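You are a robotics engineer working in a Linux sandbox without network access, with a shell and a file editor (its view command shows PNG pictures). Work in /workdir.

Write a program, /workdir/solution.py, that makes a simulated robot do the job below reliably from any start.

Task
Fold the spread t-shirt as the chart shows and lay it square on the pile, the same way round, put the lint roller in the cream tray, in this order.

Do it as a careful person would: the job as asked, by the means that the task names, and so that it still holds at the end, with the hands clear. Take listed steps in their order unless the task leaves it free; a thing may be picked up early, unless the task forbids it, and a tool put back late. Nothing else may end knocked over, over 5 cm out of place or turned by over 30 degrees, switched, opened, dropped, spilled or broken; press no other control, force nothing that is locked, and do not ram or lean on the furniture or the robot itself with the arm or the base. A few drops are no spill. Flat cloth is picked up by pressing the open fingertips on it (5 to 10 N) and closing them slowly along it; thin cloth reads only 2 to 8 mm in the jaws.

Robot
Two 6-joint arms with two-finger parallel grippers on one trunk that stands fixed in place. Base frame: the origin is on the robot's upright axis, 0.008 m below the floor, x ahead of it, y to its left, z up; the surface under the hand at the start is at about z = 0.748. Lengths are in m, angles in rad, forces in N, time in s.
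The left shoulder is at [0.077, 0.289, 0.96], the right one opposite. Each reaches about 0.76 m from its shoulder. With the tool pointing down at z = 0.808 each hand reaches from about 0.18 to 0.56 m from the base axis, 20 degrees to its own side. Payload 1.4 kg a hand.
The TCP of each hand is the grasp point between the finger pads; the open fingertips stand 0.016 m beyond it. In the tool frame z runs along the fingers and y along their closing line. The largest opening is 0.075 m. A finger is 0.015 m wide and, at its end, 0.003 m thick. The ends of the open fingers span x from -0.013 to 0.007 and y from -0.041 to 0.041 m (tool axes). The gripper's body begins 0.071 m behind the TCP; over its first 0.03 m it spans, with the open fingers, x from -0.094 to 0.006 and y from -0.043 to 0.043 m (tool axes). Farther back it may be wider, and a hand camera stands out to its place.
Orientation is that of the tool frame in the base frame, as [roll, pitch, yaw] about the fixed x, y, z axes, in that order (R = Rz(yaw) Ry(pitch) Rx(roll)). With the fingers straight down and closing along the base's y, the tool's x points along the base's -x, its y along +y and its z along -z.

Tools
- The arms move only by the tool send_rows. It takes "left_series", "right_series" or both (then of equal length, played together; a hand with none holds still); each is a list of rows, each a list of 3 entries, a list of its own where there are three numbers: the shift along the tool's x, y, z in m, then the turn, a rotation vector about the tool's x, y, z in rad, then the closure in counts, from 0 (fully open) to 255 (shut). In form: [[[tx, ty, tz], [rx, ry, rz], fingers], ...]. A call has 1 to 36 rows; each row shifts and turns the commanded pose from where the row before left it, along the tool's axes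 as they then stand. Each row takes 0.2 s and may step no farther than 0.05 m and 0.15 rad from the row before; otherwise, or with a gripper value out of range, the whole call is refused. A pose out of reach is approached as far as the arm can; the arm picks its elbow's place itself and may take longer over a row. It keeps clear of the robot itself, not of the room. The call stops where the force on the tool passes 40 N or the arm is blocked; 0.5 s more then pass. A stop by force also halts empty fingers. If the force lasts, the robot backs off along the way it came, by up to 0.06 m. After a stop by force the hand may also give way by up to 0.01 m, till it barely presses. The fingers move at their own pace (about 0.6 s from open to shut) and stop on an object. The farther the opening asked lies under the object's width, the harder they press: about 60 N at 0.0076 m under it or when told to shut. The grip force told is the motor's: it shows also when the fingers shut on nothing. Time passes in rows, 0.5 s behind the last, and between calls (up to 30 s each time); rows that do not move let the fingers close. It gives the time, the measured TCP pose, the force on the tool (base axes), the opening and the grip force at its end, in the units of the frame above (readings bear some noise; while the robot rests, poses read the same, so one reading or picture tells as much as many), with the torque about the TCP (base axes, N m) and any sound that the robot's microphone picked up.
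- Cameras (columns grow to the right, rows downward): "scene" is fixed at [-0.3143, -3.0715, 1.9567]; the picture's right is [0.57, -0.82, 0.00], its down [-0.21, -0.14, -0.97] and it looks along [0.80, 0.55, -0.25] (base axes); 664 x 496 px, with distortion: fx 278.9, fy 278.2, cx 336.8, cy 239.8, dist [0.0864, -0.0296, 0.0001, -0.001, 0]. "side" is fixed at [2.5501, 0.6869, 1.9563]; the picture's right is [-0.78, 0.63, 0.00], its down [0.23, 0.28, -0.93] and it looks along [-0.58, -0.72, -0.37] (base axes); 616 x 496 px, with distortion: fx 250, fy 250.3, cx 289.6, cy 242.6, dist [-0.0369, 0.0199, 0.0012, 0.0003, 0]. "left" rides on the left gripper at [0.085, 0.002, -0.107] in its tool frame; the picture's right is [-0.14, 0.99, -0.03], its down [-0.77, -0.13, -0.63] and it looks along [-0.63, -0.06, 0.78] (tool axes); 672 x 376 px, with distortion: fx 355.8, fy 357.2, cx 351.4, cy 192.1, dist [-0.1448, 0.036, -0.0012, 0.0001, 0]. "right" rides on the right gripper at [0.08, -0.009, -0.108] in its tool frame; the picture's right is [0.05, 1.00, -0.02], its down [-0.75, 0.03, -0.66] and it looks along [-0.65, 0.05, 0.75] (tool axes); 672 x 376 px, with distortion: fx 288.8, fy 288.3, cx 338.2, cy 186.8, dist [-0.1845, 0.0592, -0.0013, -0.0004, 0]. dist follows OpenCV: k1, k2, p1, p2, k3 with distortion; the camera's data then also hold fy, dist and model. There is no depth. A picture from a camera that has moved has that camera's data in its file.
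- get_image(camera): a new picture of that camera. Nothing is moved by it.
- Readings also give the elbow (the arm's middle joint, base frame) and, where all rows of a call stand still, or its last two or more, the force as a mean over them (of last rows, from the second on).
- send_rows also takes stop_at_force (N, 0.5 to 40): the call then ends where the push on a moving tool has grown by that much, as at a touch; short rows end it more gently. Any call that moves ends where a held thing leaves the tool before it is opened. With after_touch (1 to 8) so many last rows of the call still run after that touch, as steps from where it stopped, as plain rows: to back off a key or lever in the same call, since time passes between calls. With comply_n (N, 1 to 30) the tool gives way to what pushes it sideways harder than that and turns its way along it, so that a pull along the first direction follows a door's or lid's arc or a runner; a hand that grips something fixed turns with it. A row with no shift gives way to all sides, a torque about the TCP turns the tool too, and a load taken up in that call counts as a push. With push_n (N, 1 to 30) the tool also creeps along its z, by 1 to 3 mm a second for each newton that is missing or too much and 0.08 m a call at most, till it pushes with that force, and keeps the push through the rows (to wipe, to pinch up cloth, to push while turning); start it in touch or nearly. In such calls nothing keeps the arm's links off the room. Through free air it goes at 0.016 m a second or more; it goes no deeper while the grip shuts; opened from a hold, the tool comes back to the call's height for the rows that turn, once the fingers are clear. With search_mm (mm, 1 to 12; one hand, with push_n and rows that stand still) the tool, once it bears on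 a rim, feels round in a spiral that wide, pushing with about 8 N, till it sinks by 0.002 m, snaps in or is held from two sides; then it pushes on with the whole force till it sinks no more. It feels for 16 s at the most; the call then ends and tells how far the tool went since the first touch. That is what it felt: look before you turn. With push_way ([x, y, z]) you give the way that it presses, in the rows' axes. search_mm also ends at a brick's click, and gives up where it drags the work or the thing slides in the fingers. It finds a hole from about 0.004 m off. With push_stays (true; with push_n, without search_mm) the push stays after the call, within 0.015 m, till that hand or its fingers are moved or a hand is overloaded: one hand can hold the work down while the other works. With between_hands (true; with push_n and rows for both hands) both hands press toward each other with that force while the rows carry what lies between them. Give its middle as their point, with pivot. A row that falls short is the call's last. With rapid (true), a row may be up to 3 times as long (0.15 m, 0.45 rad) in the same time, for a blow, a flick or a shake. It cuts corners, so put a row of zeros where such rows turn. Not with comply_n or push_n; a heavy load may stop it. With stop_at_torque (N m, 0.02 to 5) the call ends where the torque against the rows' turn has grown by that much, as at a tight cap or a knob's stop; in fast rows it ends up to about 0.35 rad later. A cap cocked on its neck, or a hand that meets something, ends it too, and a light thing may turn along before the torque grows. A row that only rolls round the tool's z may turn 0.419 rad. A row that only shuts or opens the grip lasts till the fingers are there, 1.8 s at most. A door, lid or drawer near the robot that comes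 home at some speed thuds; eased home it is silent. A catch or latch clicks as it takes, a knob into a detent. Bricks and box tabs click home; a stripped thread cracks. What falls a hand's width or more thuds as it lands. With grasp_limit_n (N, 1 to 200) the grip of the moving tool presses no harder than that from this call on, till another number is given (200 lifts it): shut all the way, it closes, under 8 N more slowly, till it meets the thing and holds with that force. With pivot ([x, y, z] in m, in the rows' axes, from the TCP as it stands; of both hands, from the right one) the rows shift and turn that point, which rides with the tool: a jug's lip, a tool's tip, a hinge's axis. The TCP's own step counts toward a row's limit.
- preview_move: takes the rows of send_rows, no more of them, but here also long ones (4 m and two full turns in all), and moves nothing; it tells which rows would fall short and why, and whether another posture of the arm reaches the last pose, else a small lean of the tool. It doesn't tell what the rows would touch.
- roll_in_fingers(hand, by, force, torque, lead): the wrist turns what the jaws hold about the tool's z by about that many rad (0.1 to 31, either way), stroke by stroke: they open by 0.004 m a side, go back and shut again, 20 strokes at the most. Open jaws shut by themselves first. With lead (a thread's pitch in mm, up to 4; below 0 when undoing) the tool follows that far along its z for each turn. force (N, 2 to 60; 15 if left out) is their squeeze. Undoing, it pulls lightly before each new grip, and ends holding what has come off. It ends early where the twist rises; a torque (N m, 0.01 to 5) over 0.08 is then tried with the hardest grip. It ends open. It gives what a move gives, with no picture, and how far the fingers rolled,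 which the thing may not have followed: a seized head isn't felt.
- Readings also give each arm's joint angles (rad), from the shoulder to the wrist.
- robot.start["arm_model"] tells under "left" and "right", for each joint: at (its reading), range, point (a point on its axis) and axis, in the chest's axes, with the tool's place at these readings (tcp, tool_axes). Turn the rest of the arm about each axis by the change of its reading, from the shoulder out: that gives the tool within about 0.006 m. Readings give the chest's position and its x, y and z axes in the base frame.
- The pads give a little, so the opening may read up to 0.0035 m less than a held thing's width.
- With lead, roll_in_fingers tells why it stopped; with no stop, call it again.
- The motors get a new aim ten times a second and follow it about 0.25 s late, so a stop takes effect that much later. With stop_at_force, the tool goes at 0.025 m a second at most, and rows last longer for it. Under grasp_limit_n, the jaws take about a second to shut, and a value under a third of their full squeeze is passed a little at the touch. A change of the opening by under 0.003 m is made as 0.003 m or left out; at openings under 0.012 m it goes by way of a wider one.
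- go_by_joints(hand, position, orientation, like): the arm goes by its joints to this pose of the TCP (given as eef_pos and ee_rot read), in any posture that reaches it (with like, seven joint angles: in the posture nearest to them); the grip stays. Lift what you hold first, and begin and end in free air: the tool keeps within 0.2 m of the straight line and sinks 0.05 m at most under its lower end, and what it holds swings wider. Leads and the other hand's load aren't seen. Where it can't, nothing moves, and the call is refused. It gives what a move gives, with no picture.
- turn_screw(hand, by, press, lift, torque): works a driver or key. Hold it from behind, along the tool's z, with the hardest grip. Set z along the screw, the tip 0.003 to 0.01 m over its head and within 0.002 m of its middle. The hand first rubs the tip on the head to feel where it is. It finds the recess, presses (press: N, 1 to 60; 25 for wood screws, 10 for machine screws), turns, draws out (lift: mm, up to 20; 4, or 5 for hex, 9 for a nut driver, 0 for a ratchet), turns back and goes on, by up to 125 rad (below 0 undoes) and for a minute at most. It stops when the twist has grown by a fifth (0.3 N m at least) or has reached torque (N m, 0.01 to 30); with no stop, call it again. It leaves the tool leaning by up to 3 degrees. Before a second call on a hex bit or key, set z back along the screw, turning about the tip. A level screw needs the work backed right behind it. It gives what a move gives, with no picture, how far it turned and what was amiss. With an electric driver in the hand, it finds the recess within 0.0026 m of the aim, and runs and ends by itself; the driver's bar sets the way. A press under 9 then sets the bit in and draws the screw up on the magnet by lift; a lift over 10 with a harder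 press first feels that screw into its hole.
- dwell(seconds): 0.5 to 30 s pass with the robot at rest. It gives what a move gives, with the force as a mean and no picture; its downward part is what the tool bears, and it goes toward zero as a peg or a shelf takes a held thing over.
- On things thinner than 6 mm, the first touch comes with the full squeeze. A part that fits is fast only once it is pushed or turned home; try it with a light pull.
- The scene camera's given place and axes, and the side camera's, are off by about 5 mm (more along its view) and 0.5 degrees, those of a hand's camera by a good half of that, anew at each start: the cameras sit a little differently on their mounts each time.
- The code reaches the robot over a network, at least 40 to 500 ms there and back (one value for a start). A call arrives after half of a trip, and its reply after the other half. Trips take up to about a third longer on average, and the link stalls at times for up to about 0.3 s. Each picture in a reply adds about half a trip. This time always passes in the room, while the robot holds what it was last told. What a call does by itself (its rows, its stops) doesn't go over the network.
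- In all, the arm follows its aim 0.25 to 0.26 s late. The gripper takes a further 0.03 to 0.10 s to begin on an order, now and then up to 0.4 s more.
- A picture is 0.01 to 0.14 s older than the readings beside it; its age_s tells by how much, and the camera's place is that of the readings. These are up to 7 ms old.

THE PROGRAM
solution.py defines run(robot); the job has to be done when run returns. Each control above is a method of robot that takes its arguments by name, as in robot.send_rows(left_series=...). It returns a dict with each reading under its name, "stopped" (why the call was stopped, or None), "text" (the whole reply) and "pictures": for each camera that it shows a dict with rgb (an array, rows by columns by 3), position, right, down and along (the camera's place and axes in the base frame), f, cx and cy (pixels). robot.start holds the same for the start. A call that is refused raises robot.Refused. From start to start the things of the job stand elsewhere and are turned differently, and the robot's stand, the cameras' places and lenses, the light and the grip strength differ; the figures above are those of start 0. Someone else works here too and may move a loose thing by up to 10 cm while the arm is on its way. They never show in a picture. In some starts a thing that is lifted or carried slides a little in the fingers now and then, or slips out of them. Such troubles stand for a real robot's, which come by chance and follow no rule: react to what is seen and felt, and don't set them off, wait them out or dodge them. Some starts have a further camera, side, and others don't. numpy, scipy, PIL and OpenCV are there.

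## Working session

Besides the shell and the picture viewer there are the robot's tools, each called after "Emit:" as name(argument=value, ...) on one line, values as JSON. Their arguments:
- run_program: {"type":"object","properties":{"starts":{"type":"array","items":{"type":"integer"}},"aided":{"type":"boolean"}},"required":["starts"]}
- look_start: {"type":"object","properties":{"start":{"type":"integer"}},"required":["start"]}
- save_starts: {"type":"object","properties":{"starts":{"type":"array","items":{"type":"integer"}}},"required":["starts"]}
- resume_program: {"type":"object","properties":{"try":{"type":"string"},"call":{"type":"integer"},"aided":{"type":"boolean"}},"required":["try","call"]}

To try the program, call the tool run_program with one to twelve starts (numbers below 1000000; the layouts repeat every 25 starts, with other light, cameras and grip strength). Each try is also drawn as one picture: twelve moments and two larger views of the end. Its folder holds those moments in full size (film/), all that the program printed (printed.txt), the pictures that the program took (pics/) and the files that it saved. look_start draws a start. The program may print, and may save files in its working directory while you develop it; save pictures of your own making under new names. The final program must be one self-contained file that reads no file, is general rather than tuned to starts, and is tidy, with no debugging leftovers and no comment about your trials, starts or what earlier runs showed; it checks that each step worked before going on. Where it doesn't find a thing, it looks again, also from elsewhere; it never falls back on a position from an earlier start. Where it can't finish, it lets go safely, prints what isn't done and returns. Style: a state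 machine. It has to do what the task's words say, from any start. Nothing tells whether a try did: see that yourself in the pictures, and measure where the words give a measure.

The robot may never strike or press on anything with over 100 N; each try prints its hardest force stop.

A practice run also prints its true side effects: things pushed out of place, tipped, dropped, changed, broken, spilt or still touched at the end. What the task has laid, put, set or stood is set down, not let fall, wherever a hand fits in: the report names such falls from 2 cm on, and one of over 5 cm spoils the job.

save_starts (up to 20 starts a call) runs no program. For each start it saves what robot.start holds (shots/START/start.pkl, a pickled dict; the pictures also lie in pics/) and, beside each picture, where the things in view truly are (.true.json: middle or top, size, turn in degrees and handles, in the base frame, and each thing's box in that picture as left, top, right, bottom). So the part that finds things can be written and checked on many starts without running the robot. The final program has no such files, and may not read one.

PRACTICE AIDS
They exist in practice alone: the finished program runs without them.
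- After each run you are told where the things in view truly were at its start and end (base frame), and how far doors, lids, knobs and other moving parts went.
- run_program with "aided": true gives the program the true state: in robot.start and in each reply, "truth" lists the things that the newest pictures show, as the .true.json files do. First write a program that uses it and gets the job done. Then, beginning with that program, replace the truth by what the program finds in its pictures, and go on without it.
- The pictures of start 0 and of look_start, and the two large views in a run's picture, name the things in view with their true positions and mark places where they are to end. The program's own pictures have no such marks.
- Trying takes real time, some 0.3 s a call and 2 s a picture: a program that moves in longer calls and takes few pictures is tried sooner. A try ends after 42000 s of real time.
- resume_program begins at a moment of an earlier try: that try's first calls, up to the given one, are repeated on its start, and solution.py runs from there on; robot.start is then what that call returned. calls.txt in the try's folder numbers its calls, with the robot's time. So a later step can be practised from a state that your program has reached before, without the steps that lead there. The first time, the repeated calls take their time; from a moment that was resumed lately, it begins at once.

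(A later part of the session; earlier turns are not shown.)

```bash
cd /workdir && cat src/c_view.py src/d_top.py
```

```text
# ---------------------------------------------------------------- pictures

class View:
    """A hand camera's picture with the camera's true pose (columns of R: right, down, along)."""

    def __init__(self, picture, arm, other):
        self.rgb = np.ascontiguousarray(picture["rgb"], dtype=np.uint8)
        self.K = np.array([[picture["f"], 0, picture["cx"]],
                           [0, picture.get("fy", picture["f"]), picture["cy"]], [0, 0, 1.0]])
        self.dist = np.array(picture.get("dist", np.zeros(5)), float)
        self.arm, self.joints, self.opening = arm, arm.joints, arm.opening
        self.other, self.other_joints = other, other.joints
        p, R = arm.chain(arm.joints)[:2]
        axes = Rotation.from_matrix(np.array([picture[k] for k in ("right", "down", "along")]).T)
        self.mount = (R.T @ (np.array(picture["position"]) - p), R.T @ axes.as_matrix())
        self.paints = {}
        self.place()

    def painted(self, paint):
        """The picture as marked by a function that picks pixels."""
        if paint.__name__ not in self.paints:
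            self.paints[paint.__name__] = paint(self)
        return self.paints[paint.__name__].astype(np.float32)

    def place(self):
        """Set the pose from the arm's errors, and mark the pixels that the robot doesn't hide."""
        self.p, self.R = self.arm.camera_pose(self.joints, self.mount)
        p, R = self.arm.true_chain(self.joints)[:2]
        hidden = np.zeros(self.rgb.shape[:2], np.uint8)
        half = self.opening / 2
        finger = [(-0.007, 0.003, 0.004, 0.018), (-0.024, 0.004, 0.012, -0.01), (-0.07, 0.006, 0.034, -0.062),
                  (-0.07, 0.006, 0.034, -0.085)]
        solids = [[(x, side * y, z) for x0, x1, thick, z in finger for x in (x0, x1) for y in (half, half + thick)]
                  for side in (-1, 1)]
        solids.append([(x, y, z) for x in (-0.094, 0.008) for y in np.linspace(-0.058, 0.058, 5)
                       for z in (-0.068, -0.11)])
        for solid in solids:
            pixels = self.project(p + np.array(solid) @ R.T)[0]
            cv2.fillConvexPoly(hidden, cv2.convexHull(pixels.astype(np.int32)), 1)
        hidden = cv2.dilate(hidden, cv2.getStructuringElement(cv2.MORPH_ELLIPSE, (25, 25)))
        centres = Body(self.other, self.other_joints).balls
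        depths = (centres - self.p) @ self.R[:, 2]
        for centre, pixel, depth, radius in zip(centres, self.project(centres)[0], depths, Body.RADII):
            if depth > 0.45 * norm(centre - self.p):
                size = 1.15 * self.K[0, 0] * (radius + 0.012) / depth
                cv2.circle(hidden, (int(pixel[0]), int(pixel[1])), int(size), 1, -1)
        self.clear = hidden == 0

    def normal(self, pixels):
        """Pixels as undistorted coordinates at unit depth."""
        pixels = np.asarray(pixels, float).reshape(-1, 1, 2)
        rounds = (cv2.TERM_CRITERIA_COUNT, 30, 0)
        return cv2.undistortPointsIter(pixels, self.K, self.dist, None, None, rounds).reshape(-1, 2)

    def on_level(self, pixels, z):
        """Where the pixels' rays meet the level plane at z."""
        n = self.normal(pixels)
        rays = np.c_[n, np.ones(len(n))] @ self.R.T
        return self.p + rays * ((z - self.p[2]) / np.minimum(rays[:, 2], -1e-3))[:, None]

    def project(self, points):
        """The pixels of points, and which of them lie in the picture."""
        c = (np.asarray(points, float).reshape(-1, 3) - self.p) @ self.R
        depth = np.maximum(c[:, 2], 1e-3)
        x, y = np.clip(c[:, 0] / depth, -3, 3), np.clip(c[:, 1] / depth, -3, 3)
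        k1, k2, p1, p2, k3 = self.dist
        r = np.minimum(x * x + y * y, 3.0)
        gain = 1 + r * (k1 + r * (k2 + r * k3))
        u = self.K[0, 0] * (x * gain + 2 * p1 * x * y + p2 * (r + 2 * x * x)) + self.K[0, 2]
        v = self.K[1, 1] * (y * gain + p1 * (r + 2 * y * y) + 2 * p2 * x * y) + self.K[1, 2]
        rows, columns = self.rgb.shape[:2]
        inside = (c[:, 2] > 0.02) & (r < 3.0) & (u >= 1) & (v >= 1) & (u <= columns - 2) & (v <= rows - 2)
        return np.c_[u, v], inside

    def sample(self, image, points):
        """An image's values at a grid of points, and which of the points are in plain sight."""
        pixels, inside = self.project(points)
        pixels = pixels.reshape(points.shape[:2] + (2,)).astype(np.float32)
        clear = cv2.remap(self.clear.astype(np.uint8), pixels, None, cv2.INTER_NEAREST) > 0
        return cv2.remap(image, pixels, None, cv2.INTER_LINEAR), clear & inside.reshape(clear.shape)


def feature_tracks(views):
    """Features seen in several pictures, as arrays: picture, feature, undistorted place."""
    sift = cv2.SIFT_create(1500, contrastThreshold=0.015, enable_precise_upscale=True)
    places, looks = [], []
    for view in views:
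        keys, look = sift.detectAndCompute(cv2.cvtColor(view.rgb, cv2.COLOR_RGB2GRAY), view.clear.astype(np.uint8))
        enough = len(keys) > 20
        places.append(view.normal([k.pt for k in keys]) if enough else None)
        looks.append(np.sqrt(look / look.sum(1, keepdims=True)) if enough else None)
    parent = {}

    def root(item):
        while parent.setdefault(item, item) != item:
            item = parent[item]
        return item

    usable = [i for i, look in enumerate(looks) if look is not None]
    for i, j in [(i, j) for i in usable for j in usable if j < i]:
        alike = looks[i] @ looks[j].T
        best, top = alike.argmax(1), np.partition(alike, -2, axis=1)[:, -2:]
        mine = np.nonzero((1 - top[:, 1] < 0.62 * (1 - top[:, 0]))
                          & (alike.argmax(0)[best] == np.arange(len(best))))[0]
        if len(mine) < 12:
            continue
        fits = cv2.findEssentialMat(places[i][mine], places[j][best[mine]], np.eye(3), cv2.RANSAC, 0.999, 0.003)[1]
        if fits is not None and fits.sum() >= 12:
            for k in mine[fits[:, 0] > 0]:
                parent[root((i, k))] = root((j, best[k]))
    groups = {}
    for item in list(parent):
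        groups.setdefault(root(item), []).append(item)
    tracks = [g for g in groups.values() if len({i for i, _ in g}) == len(g)]
    if len(tracks) < 100:
        raise Trouble("the pictures show too little to tell where the hands truly are")
    return (np.array([i for g in tracks for i, _ in g]), np.array([n for n, g in enumerate(tracks) for _ in g]),
            np.array([places[i][k] for g in tracks for i, k in g]))


def calibrate(arms, views):
    """Fit both arms' errors to their pictures (a bundle adjustment); return the well-seen points."""
    shot, feature, seen = feature_tracks(views)
    count, per_arm, gain = feature.max() + 1, len(Arm.SPREAD), 660.0
    slack = np.array([0.001, 0.001, 0.002, 0.0009, 0.0009, 0.0007])
    unknown = np.zeros(2 * per_arm + 6 * len(views))

    def poses(values):
        for hand, errors in zip(HANDS, values[:2 * per_arm].reshape(2, -1)):
            arms[hand].set_errors(errors * Arm.SPREAD)
        own = values[2 * per_arm:].reshape(-1, 6) * slack
        p, R = map(np.array, zip(*[v.arm.camera_pose(v.joints, v.mount) for v in views]))
        return p + own[:, 3:], Rotation.from_rotvec(own[:, :3]).as_matrix() @ R

    def pose_slopes(values):
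        p0, R0 = poses(values)
        columns = []
        for step in 0.01 * np.eye(len(values))[:2 * per_arm]:
            p, R = poses(values + step)
            columns.append(np.c_[rotvec(R @ R0.transpose(0, 2, 1)), p - p0].ravel() / 0.01)
        return np.c_[np.array(columns).T, np.diag(np.tile(slack, len(views)))]

    def summed(index, size, terms):
        total = np.zeros((size,) + terms.shape[1:])
        np.add.at(total, index, terms)
        return total

    # A feature is a direction from its first camera and an inverse distance along it.
    p, R = poses(unknown)
    first = np.unique(feature, return_index=True)[1]
    origin = p[shot[first]]
    ray = np.einsum("nij,nj->ni", R[shot[first]], np.c_[seen[first], np.ones(count)])
    ray /= np.linalg.norm(ray, axis=1, keepdims=True)
    nearness = np.clip(-ray[:, 2] / 0.33, 0.5, 5)
    for turn in range(30):
        if turn % 6 == 0:
            slopes = pose_slopes(unknown)
        p, R = poses(unknown)
        baseline = origin[feature] - p[shot]
        toward = ray[feature] + nearness[feature, None] * baseline
        c = np.einsum("nji,nj->ni", R[shot], toward)
        depth = np.maximum(c[:, 2:], 0.05)
        miss = (c[:, :2] / depth - seen) * gain
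        size, allowed = np.linalg.norm(miss, axis=1), max(1.5, 60 * 0.7 ** turn)
        weight = 1.5 / allowed / np.sqrt(1 + (size / allowed) ** 2)
        by_c = np.concatenate([np.eye(2) / depth[:, :, None], -(c[:, :2] / depth ** 2)[:, :, None]], 2)
        by_toward = by_c @ R[shot].transpose(0, 2, 1) * (gain * weight)[:, None, None]
        miss = (miss * weight[:, None])[:, :, None]
        across = np.cross(ray, [0.1, 0.3, 0.9])
        across /= np.linalg.norm(across, axis=1, keepdims=True)
        upward = np.cross(ray, across)
        by_point = by_toward @ np.stack([across[feature], upward[feature], baseline], 2)
        by_pose = np.concatenate([by_toward @ skew(toward), -by_toward * nearness[feature, None, None]], 2)
        point_t, pose_t = by_point.transpose(0, 2, 1), by_pose.transpose(0, 2, 1)
        inverse = np.linalg.inv(summed(feature, count, point_t @ by_point) + 0.2 / allowed ** 2 * np.eye(3))
        point_pull = summed(feature, count, point_t @ miss).ravel()
        link = np.zeros((len(views), 6, count, 3))
        link[shot, :, feature, :] = pose_t @ by_point
        eased = np.einsum("anj,njk->ank", link.reshape(-1, count, 3), inverse).reshape(-1, 3 * count)
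        link = link.reshape(-1, 3 * count)
        stiff = block_diag(*summed(shot, len(views), pose_t @ by_pose)) - eased @ link.T
        pull = summed(shot, len(views), pose_t @ miss).ravel() - eased @ point_pull
        step = -np.linalg.solve(slopes.T @ stiff @ slopes + np.eye(len(unknown)), slopes.T @ pull + unknown)
        unknown = unknown + step
        move = -np.einsum("nij,nj->ni", inverse, (point_pull + link.T @ (slopes @ step)).reshape(-1, 3))
        ray = ray + across * move[:, :1] + upward * move[:, 1:2]
        ray /= np.linalg.norm(ray, axis=1, keepdims=True)
        nearness = np.clip(nearness + move[:, 2], 0.0, 10.0)
    if np.mean(size < 3) < 0.6:
        raise Trouble("the hand cameras' pictures don't agree with each other")
    for view, position, axes in zip(views, *poses(unknown)):
        view.place()
        view.p, view.R = position, axes
    distance = 1 / np.maximum(nearness, 0.01)
    good = (summed(feature, count, 1.0 * (size > 3)) == 0) & (np.sqrt(inverse[:, 2, 2]) * distance ** 2 < 0.004)
    return (origin + ray * distance[:, None])[good]


def level(arms, views, points, flat):
    """Tip the arms' common frame until the `flat` points lie level; return all points and that level."""
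    centre = np.median(flat, 0)
    d = flat - centre
    slope_x, slope_y, rise = least_squares(lambda k: np.r_[d[:, :2] @ k[:2] + k[2] - d[:, 2], 0.1 * k[:2]],
                                           np.zeros(3), loss="cauchy", f_scale=0.0015).x
    turn = rot([-slope_y, slope_x, 0.0])
    for arm in arms.values():
        errors, anchor = arm.errors.copy(), arm.home_tcp - arm.home_drift - centre
        errors[6:9], errors[9:12] = rotvec(turn @ rot(errors[6:9])), turn @ (anchor + errors[9:12]) - anchor
        arm.set_errors(errors)
    for view in views:
        view.p, view.R = turn @ (view.p - centre) + centre, turn @ view.R
    return (points - centre) @ turn.T + centre, centre[2] + rise


# ---------------------------------------------------------------- finding cloth

def teal(view):
    """The pixels that show the shirts' cloth."""
    red, green, blue = cv2.split(cv2.GaussianBlur(view.rgb.astype(np.float32), (0, 0), 0.8))
    return (green - red > 0.1 * (green + red) + 3) & (blue - red > 0.03 * (blue + red))


def cloth(view):
    """The pixels of the shirts with their prints."""
    plain = teal(view) & view.clear
    return ndimage.binary_fill_holes(cv2.morphologyEx(plain.astype(np.uint8), cv2.MORPH_CLOSE, disc(4)))


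def folded(view):
    """The pixels of folded shirts, whose print may run over their edge."""
    plain = cv2.morphologyEx(view.painted(cloth).astype(np.uint8), cv2.MORPH_OPEN, disc(1))
    for contour in cv2.findContours(plain, cv2.RETR_EXTERNAL, cv2.CHAIN_APPROX_SIMPLE)[0]:
        cv2.fillConvexPoly(plain, cv2.convexHull(contour), 1)
    return plain


def motif(view):
    """The pixels of the orange glass that is printed on the shirts' chest."""
    red, green, blue = cv2.split(view.rgb.astype(np.float32))
    return (view.painted(folded) > 0) & (red > 1.2 * green) & (red > 1.6 * blue)


def disc(radius):
    return cv2.getStructuringElement(cv2.MORPH_ELLIPSE, (2 * radius + 1, 2 * radius + 1))


# Half a t-shirt from hem corner to neck: distance from the hem and from the middle.
HEM_CORNER, ARMPIT, CUFF_END, SLEEVE_TIP, SHOULDER, NECK = PATTERN = np.array(
    [(0.0, 0.1665), (0.252, 0.1665), (0.248, 0.204), (0.336, 0.256), (0.402, 0.138), (0.437, 0.057)])


def mirrored(half):
    """A counter-clockwise outline from its left half."""
    half = np.array(half)
    return np.r_[half * (1, -1), half[::-1]]


def shirt_outline(scale=1.0):
    """A flat t-shirt, in the frame of its hem's middle."""
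    return scale * mirrored([*PATTERN, NECK - (0.008, 0.027)])


def half_folded_outline(at_hem, at_collar):
    """The shirt with its left side folded in at these distances from its middle."""
    ahead, left = shirt_outline().T
    return np.c_[ahead, np.minimum(left, at_hem + (at_collar - at_hem) * ahead / NECK[0])]


def strip_outline(at_hem, at_collar, length):
    """The shirt with both sides folded in to these widths."""
    return mirrored([(0.0, at_hem / 2), (length - 0.018, at_collar / 2), (length, 0.055), (length - 0.008, 0.03)])


def packet_outline(length, width):
    """A folded shirt, about its middle."""
    return mirrored([(0.0, width / 2 - 0.025), (0.015, width / 2 - 0.004), (length - 0.022, width / 2),
                     (length, 0.05)]) - (length / 2, 0)


class TopView:
    """Where pictures show something on one level around a point, as seen from above.

    `share` is the part of the pictures that has to agree; a high one cuts a thick thing's sides away.
    """
    STEP = 0.002

    def __init__(self, views, centre, reach, paint=cloth, share=0.5):
        size = (int(2 * reach / self.STEP) + 1,) * 2
        self.corner = np.asarray(centre[:2]) - reach
        self.grid = self.corner + self.STEP * np.indices(size).transpose(1, 2, 0)
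        points = np.dstack([self.grid, np.full(size, centre[2])])
        votes, weights = np.zeros(size), np.zeros(size)
        for view in views:
            values, visible = view.sample(view.painted(paint), points)
            weight = visible * ((view.p[2] - centre[2]) / np.linalg.norm(points - view.p, axis=2)) ** 5
            votes += weight * values
            weights += weight
        self.seen = weights > 0.004
        self.votes = votes / np.maximum(weights, 1e-9)
        self.value = np.clip(0.5 + (self.votes - share) / (2 * min(share, 1 - share)), 0, 1)
        self.mask = self.seen & (self.value > 0.5)

    def patches(self):
        """The points of each separate patch, the largest first."""
        labels, count = ndimage.label(self.mask)
        return sorted((self.grid[labels == k + 1] for k in range(count)), key=len, reverse=True)

    def read(self, image, points):
        cells = np.moveaxis((np.asarray(points) - self.corner) / self.STEP, -1, 0)
        return ndimage.map_coordinates(image.astype(np.float32), cells, order=1)

    def edges(self, points, normals, reach):
        """How far along each outward normal the nearest edge lies; nan where there is none."""
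        steps = np.arange(-reach, reach + 1e-9, 0.001)
        rays = points[:, None] + steps[:, None] * normals[:, None]
        inside, seen = self.read(self.value, rays) > 0.5, self.read(self.seen, rays) > 0.999
        crossing = inside[:, :-1] & ~inside[:, 1:] & seen[:, :-1] & seen[:, 1:]
        nearest = np.where(crossing, np.abs(steps[:-1]), np.inf).argmin(1)
        return np.where(crossing.any(1), steps[nearest] + 0.0005, np.nan)

    def edge_near(self, point, normal, reach=0.025):
        """A point moved along a normal onto the edge that is seen there."""
        points = point + np.linspace(-0.012, 0.012, 7)[:, None] * left_of(normal)
        offsets = self.edges(points, np.tile(normal, (7, 1)), reach)
        return point + normal * (np.nanmedian(offsets) if np.isfinite(offsets).sum() > 2 else 0.0)

    def search(self, outline, headings):
        """The frame in which an outline covers most of what is seen, with nothing around it."""
        picture = np.where(self.seen, 2.0 * self.mask - 1, 0)[::3, ::3].astype(np.float32)
        grid, cell = self.grid[::3, ::3], 3 * self.STEP
        half = int(np.linalg.norm(outline, axis=1).max() / cell) + 6
        found = []
        for heading in headings:
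            inside = np.zeros((2 * half + 1, 2 * half + 1), np.uint8)
            corners = np.rint(Frame((0, 0), heading).at(*outline.T) / cell).astype(np.int32) + half
            cv2.fillPoly(inside, [corners[:, ::-1].copy()], 1)
            score = cv2.filter2D(picture, -1, 2.0 * inside - cv2.dilate(inside, disc(4)), borderType=cv2.BORDER_CONSTANT)
            best = np.unravel_index(score.argmax(), score.shape)
            found.append((score[best], Frame(grid[best], heading)))
        return max(found, key=lambda f: f[0])[1]

    def fit(self, shape, sizes, frame, part=lambda ahead, left: True):
        """Draw a shape onto the edges near it. Gives its frame and sizes, and the share of it that fits."""
        corners = shape(*sizes)
        lengths = np.linalg.norm(np.roll(corners, -1, 0) - corners, axis=1)
        spots = np.interp(np.arange(0.003, lengths.sum(), 0.006), np.r_[0, lengths.cumsum()], np.arange(len(corners) + 1))
        side, along = spots.astype(int), spots[:, None] % 1

        def rim(values):
            corners = Frame(values[:2], values[2]).at(*shape(*values[3:]).T)
            run = (np.roll(corners, -1, 0) - corners)[side]
            return corners[side] + along * run, run[:, ::-1] * (1, -1) / np.linalg.norm(run, axis=1, keepdims=True)

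        values = first = np.r_[frame.origin, frame.heading, sizes]
        wanted = part(*frame.of(rim(values)[0]).T) & np.ones(len(side), bool)
        for reach in (0.035, 0.025, 0.018, 0.012):
            points, normals = rim(values)
            offsets = self.edges(points, normals, reach)
            met = np.isfinite(offsets) & wanted
            goals = points + offsets[:, None] * normals
            values = least_squares(lambda v: np.r_[((rim(v)[0] - goals) * normals).sum(1)[met], 0.05 * (v - first)],
                                   values, loss="soft_l1", f_scale=0.003).x
        visible = wanted & (self.read(self.seen, points) > 0.999)
        return Frame(values[:2], values[2]), values[3:], met.sum() / max(visible.sum(), 0.6 * wanted.sum())

    def find(self, shape, sizes, heading, spread):
        """Like fit, for a shape that lies anywhere in view at about that heading."""
        return self.fit(shape, sizes, self.search(shape(*sizes), heading + np.arange(-spread, spread + 0.01, 0.08)))


class Packet:
    """A folded shirt: its middle and the way its collar points, its size, and the height of its top."""

    def __init__(self, frame, sizes, top):
        self.frame, (self.length, self.width), self.top = frame, sizes, top


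def find_motif(views, near, low, high):
    """The print on the packet near a point, at the height where the pictures agree on it best."""
    tops = {z: TopView(views, at_height(near, z), 0.11, motif) for z in np.arange(low, high, 0.004)}
    z = max(tops, key=lambda z: (tops[z].votes ** 3).sum() / (tops[z].votes.sum() + 1))
    patches = tops[z].patches()
    if not patches or len(patches[0]) < 150:
        raise Trouble("no print shows on top of the pile")
    return at_height(patches[0].mean(0), z)


def find_pile(views, table, near, reach):
    """The top shirt of the pile, which is the only cloth that stands high above the table."""
    high = TopView(views, at_height(near, table + 0.05), reach, folded, 0.8)
    middle = high.search(0.11 * np.array([way(a) for a in np.arange(0, 6.2, 0.4)]), [0.0]).origin
    mark = find_motif(views, middle, table + 0.03, table + 0.12)
    top = TopView(views, at_height(middle, mark[2] - 0.01), 0.2, folded, 0.8)
    frame, sizes, share = top.find(packet_outline, (0.235, 0.19), heading_of(middle - mark[:2]), 0.56)
    if share < 0.7:
        raise Trouble("the pile's outline isn't clear")
    return Packet(frame, sizes, mark[2])
```

```bash
cd /workdir && cat src/e_rig.py src/f_grip.py
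```

```text
# ---------------------------------------------------------------- moving

class Pose:
    """The fingertips' place, the hand's heading and lean, the opening, and the force to bear down with.

    Heading and lean give way where the arm needs it; with `level`, only so that both fingertips stay level.
    """

    def __init__(self, tip, heading, lean=(0.0, 0.0), gap=0.0, press=0.0, level=0.0):
        self.tip, self.heading, self.lean = np.array(tip, float), heading, np.array(lean, float)
        self.gap, self.press, self.level = gap, press, level

    @classmethod
    def of(cls, tip, R, gap):
        lean = np.arccos(np.clip(-R[2, 2], -1, 1)) * unit(R[:2, 2])
        roll = tool_axes(0.0, lean).T @ R
        return cls(tip, np.arctan2(roll[0, 1], roll[0, 0]), lean, gap)

    @property
    def R(self):
        return tool_axes(self.heading, self.lean)

    def but(self, shift=(0.0, 0.0, 0.0), **changes):
        return Pose(**{**vars(self), "tip": self.tip + shift, **changes})

    def above(self, z):
        return self.but(max(z - self.tip[2], 0.0) * UP, press=0.0, level=0.0)

    def toward(self, goal, share):
        return Pose(**{name: value + share * (getattr(goal, name) - value) for name, value in vars(self).items()})

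    def riding(self, frame, moved):
        """This pose carried along as a frame moves."""
        turn = Frame((0, 0), moved.heading - frame.heading)
        return self.but(tip=at_height(moved.at(*frame.of(self.tip)), self.tip[2]),
                        heading=self.heading + turn.heading, lean=turn.at(*self.lean))


def viewpoint(tip, heading, lean=(0, 0), side=1.0):
    """An open hand's pose from degrees; side -1 mirrors it."""
    return Pose(np.multiply(tip, (1, side, 1)), side * np.radians(heading), np.radians(lean) * (1, side), WIDEST)


FREE_AIR = 0.125    # the fingertips' least height over the table on their way
ARM_GAP = 0.032
READY = {hand: viewpoint((0.3, 0.32, 0.98), 0, side=side) for hand, side in SIDE.items()}


class Rig:
    """Both arms, driven by true fingertip poses."""

    def __init__(self, robot):
        self.robot = robot
        self.arms = {hand: Arm(robot.start, hand) for hand in HANDS}
        self.table = 0.0
        self.take_goals()

    def take_goals(self):
        """Take the present aims as the poses from which the next move starts."""
        self.goal = {hand: Pose.of(*arm.tip_pose(arm.aim_joints), arm.gap) for hand, arm in self.arms.items()}

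    def tip(self, hand):
        arm = self.arms[hand]
        return arm.tip_pose(arm.joints)[0]

    def lag(self, hand):
        """How far the fingertips rest short of their aim, on the level."""
        arm = self.arms[hand]
        return at_height(np.clip(arm.tip_pose(arm.aim_joints)[0] - self.tip(hand), -0.01, 0.01), 0.0)

    def look(self, poses):
        """A picture from each of these hands' poses."""
        self.travel(poses, rest=2)
        return [View(self.robot.get_image(camera=hand)["pictures"][hand], self.arms[hand], self.arms[OTHER[hand]])
                for hand in poses]

    def move(self, routes, **pace):
        self.send(self.plan(routes, **pace))

    def travel(self, poses, speed=0.25, rest=0):
        """Go through free air, by the first way on which the arms keep clear."""
        rise = {hand: self.goal[hand].above(self.table + FREE_AIR) for hand in poses}
        over = {hand: pose.above(self.table + FREE_AIR) for hand, pose in poses.items()}
        aside = {hand: READY[hand].but(gap=pose.gap) for hand, pose in poses.items()}
        detours = [[]] + [[{**rise, hand: over[hand]}] for hand in poses] + [[aside]]
        detours += [[aside, {**aside, hand: over[hand]}] for hand in poses]
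        self.send(first_that_works(
            lambda detour: self.plan({hand: [stage[hand] for stage in [rise, *detour, over, poses]] for hand in poses},
                                     speed=speed, spin=1.2, rest=rest, tolerance=0.02), detours))

    def plan(self, routes, speed=0.15, spin=0.6, jaws=0.12, rest=0, tolerance=0.006):
        """Poses and motor angles, row by row, through each hand's list of poses with the hands in step."""
        routes = {hand: [route] if isinstance(route, Pose) else route for hand, route in routes.items()}
        steps = [{hand: self.goal[hand] for hand in routes}]
        for k in range(max(map(len, routes.values()))):
            legs = {hand: (steps[-1][hand], route[min(k, len(route) - 1)]) for hand, route in routes.items()}
            seconds = max(max(norm(b.tip - a.tip) / speed, abs(b.gap - a.gap) / jaws, abs(b.press - a.press) / 15,
                              norm([b.heading - a.heading, *(b.lean - a.lean)]) / spin) for a, b in legs.values())
            count = int(np.ceil(seconds / ROW_TIME - 1e-3))
            steps += [{hand: a.toward(b, (i + 1) / count) for hand, (a, b) in legs.items()} for i in range(count)]
        joints, plan = {hand: arm.aim_joints for hand, arm in self.arms.items()}, []
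        for step in steps[1:]:
            joints = self.solve(step, joints, tolerance)
            plan.append({hand: (pose, joints[hand]) for hand, pose in step.items()})
        return plan + plan[-1:] * rest

    def solve(self, poses, joints, tolerance=0.006, point=(0.0, 0.0, TIP)):
        """Motor angles near these for the poses, with the arms clear of the trunk, the table and each other."""
        bodies = {hand: Body(self.arms[hand], q) for hand, q in joints.items()}
        low, high = np.hstack([(self.arms[hand].low, self.arms[hand].high) for hand in poses])
        q, pace, last = np.hstack([joints[hand] for hand in poses]), 1.0, 0.0
        for _ in range(60):
            terms = [({hand: slopes}, misses) for hand, pose in poses.items()
                     for slopes, misses in [*bodies[hand].wishes(pose, point), *bodies[hand].hindrances(self.table)]]
            if len(bodies) == 2:
                left, right = bodies["left"], bodies["right"]
                i, j, depths, apart = left.overlaps(left.balls, Body.BEYOND_ELBOW, right.balls, right.balls,
                                                    Body.RADII + ARM_GAP)
                terms.append(({"left": left.slopes(i, apart), "right": right.slopes(j, -apart)}, depths))
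            J = np.block([[slopes.get(hand, np.zeros((len(misses), 6))) for hand in poses] for slopes, misses in terms])
            miss = np.hstack([misses for _, misses in terms])
            step = lsq_linear(100 * np.r_[J, 0.005 * np.eye(len(q))], 100 * np.r_[miss, np.zeros(len(q))],
                              (np.maximum(low - q, -0.2), np.minimum(high - q, 0.2)), method="bvls").x
            pace = 0.6 * pace if np.sum(step * last) < 0 else min(1.0, 1.1 * pace)
            last = pace * step
            if np.abs(last).max() < 5e-4:
                break
            q = q + last
            bodies.update({hand: Body(self.arms[hand], part) for hand, part in zip(poses, q.reshape(-1, 6))})
        short = max(norm(poses[hand].tip - bodies[hand].p - bodies[hand].R @ point) for hand in poses)
        if short > tolerance or np.abs(miss).max() > 0.035:
            raise Unreachable(f"the arms can't get to {[np.round(pose.tip, 2).tolist() for pose in poses.values()]}")
        return {hand: body.q for hand, body in bodies.items()}

    def send(self, plan):
        """Play a plan; a step that is too long for one row is split."""
        rows = []
        for step in plan:
            legs = {}
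            for hand, (pose, joints) in step.items():
                arm = self.arms[hand]
                (p0, R0), arm.aim = arm.aim, arm.chain(arm.pressing(joints, pose.press))[:2]
                arm.aim_joints, arm.gap, self.goal[hand] = joints, pose.gap, pose
                closure = int(round(255 * np.clip(1 - pose.gap / WIDEST, 0, 1)))
                legs[hand] = (R0, arm.aim[0] - p0, rotvec(R0.T @ arm.aim[1]), closure)
            parts = 1 + int(max(max(norm(shift) / 0.049, norm(turn) / 0.148) for _, shift, turn, _ in legs.values()))
            rows += [{hand: [np.round((R0 @ rot(turn * i / parts)).T @ shift / parts, 7).tolist(),
                             np.round(turn / parts, 7).tolist(), closure]
                      for hand, (R0, shift, turn, closure) in legs.items()} for i in range(parts)]
        for k in range(0, len(rows), 36):
            self.call(rows[k:k + 36])

    def shut(self, hands, force):
        """Close the jaws slowly till they hold with that force."""
        for hand in hands:
            self.arms[hand].gap, self.goal[hand] = 0.0, self.goal[hand].but(gap=0.0)
        self.call([{hand: [[0, 0, 0], [0, 0, 0], 255] for hand in hands}], grasp_limit_n=force)

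    def call(self, rows, **options):
        reply = self.robot.send_rows(**{hand + "_series": [row[hand] for row in rows] for hand in rows[0]}, **options)
        for arm in self.arms.values():
            arm.read(reply)
        why = reply["stopped"] or next((line for line in reply["text"].splitlines() if "out of reach" in line), None)
        if why:
            for hand in rows[0]:
                self.arms[hand].halt()
            self.take_goals()
            raise (Slip if "left the tool" in why else Trouble)(why)


# ---------------------------------------------------------------- handling cloth

IN_SIGHT = (-0.1, 0.0, 0.235)   # the middle of what a hand's camera sees past the fingers, in the tool's axes
THINNEST = 0.0013   # the least opening at which the jaws have a safe hold of cloth
HALF_SHUT = 0.031


def looking_at(rig, hand, target, heading):
    """A pose from which the hand's camera sees a point from as steeply above as the arm allows."""
    arm = rig.arms[hand]
    start = np.array([heading_of(target[:2] - arm.foot) * np.sign(arm.axes[0, 2]), 0.5, 1.5, 1.0, QUARTER, 0.0])
    joints = rig.solve({hand: Pose(target, heading, -0.2 * way(heading))}, {hand: start}, 0.02, IN_SIGHT)
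    return Pose.of(*arm.tip_pose(joints[hand]), WIDEST)


def set_down(rig, poses):
    """Bring open fingertips over their places; give the poses that make up for where the soft arms rest."""
    rig.travel({hand: pose.but(0.04 * UP) for hand, pose in poses.items()}, rest=1)
    return {hand: pose.but(rig.lag(hand)) for hand, pose in poses.items()}


def bear_down(rig, poses, force):
    rig.move({hand: [pose, pose.but(press=force)] for hand, pose in poses.items()}, speed=0.05, tolerance=0.01)


def grip(rig, hands, least):
    rig.shut(hands, CLOTH_GRIP)
    for hand in hands:
        if rig.arms[hand].opening < least:
            raise Missed(f"the {hand} hand has caught too little of the cloth")


def pinch(rig, poses, force=9.0):
    """Gather the cloth between the open fingertips."""
    bear_down(rig, poses, force)
    grip(rig, poses, THINNEST)


def take_edge(rig, poses, inward, step=0.0, least=THINNEST):
    """Scoop an edge up against the finger that stands on it at each pose's tip, `step` higher than the other one.

    Gives the poses in which the edge is held.
    """
    def astride(hand, pose, gap):
        closing = left_of(way(pose.heading))
        closing *= np.sign(closing @ inward[hand])
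        return pose.but(at_height(-closing * gap / 2, step / 2), gap=gap, lean=pose.lean + closing * step / gap)

    wide = {hand: astride(hand, pose, pose.gap) for hand, pose in poses.items()}
    down = set_down(rig, wide)
    bear_down(rig, down, 9.0)
    rig.move({hand: astride(hand, pose, HALF_SHUT).but(down[hand].tip - wide[hand].tip, press=9.0)
              for hand, pose in poses.items()}, jaws=0.05, tolerance=0.01)
    grip(rig, poses, least)
    return {hand: pose.but(tip=at_height(rig.tip(hand), pose.tip[2]), gap=0.0) for hand, pose in poses.items()}


def check_hold(rig, hands):
    for hand in hands:
        if rig.arms[hand].opening < 0.001:
            raise Slip(f"the cloth has left the {hand} hand")


def let_go(rig, hands, gap):
    """Open the jaws and draw the fingers back along themselves."""
    opened = {hand: rig.goal[hand].but(gap=gap, press=0.0) for hand in hands}
    rig.move(opened, tolerance=0.03)
    back = {hand: pose.but(-0.035 * pose.R[:, 2]) for hand, pose in opened.items()}
    rig.move({hand: [pose, pose.but(0.03 * UP)] for hand, pose in back.items()}, speed=0.1, tolerance=0.03)


def turning_over(held, end, rise):
    """Poses that swing a held edge over to its end pose like a page."""
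    return [held.toward(end, share).but(tip=held.toward(end, (1 - np.cos(np.pi * share)) / 2).tip
                                        + (rise * np.sin(np.pi * share) + 0.008 * (1 - share)) * UP)
            for share in np.linspace(0, 1, 11)]


def by_hand(stages):
    """Each hand's route from a list of poses for both."""
    return {hand: [stage[hand] for stage in stages] for hand in stages[0]}
```

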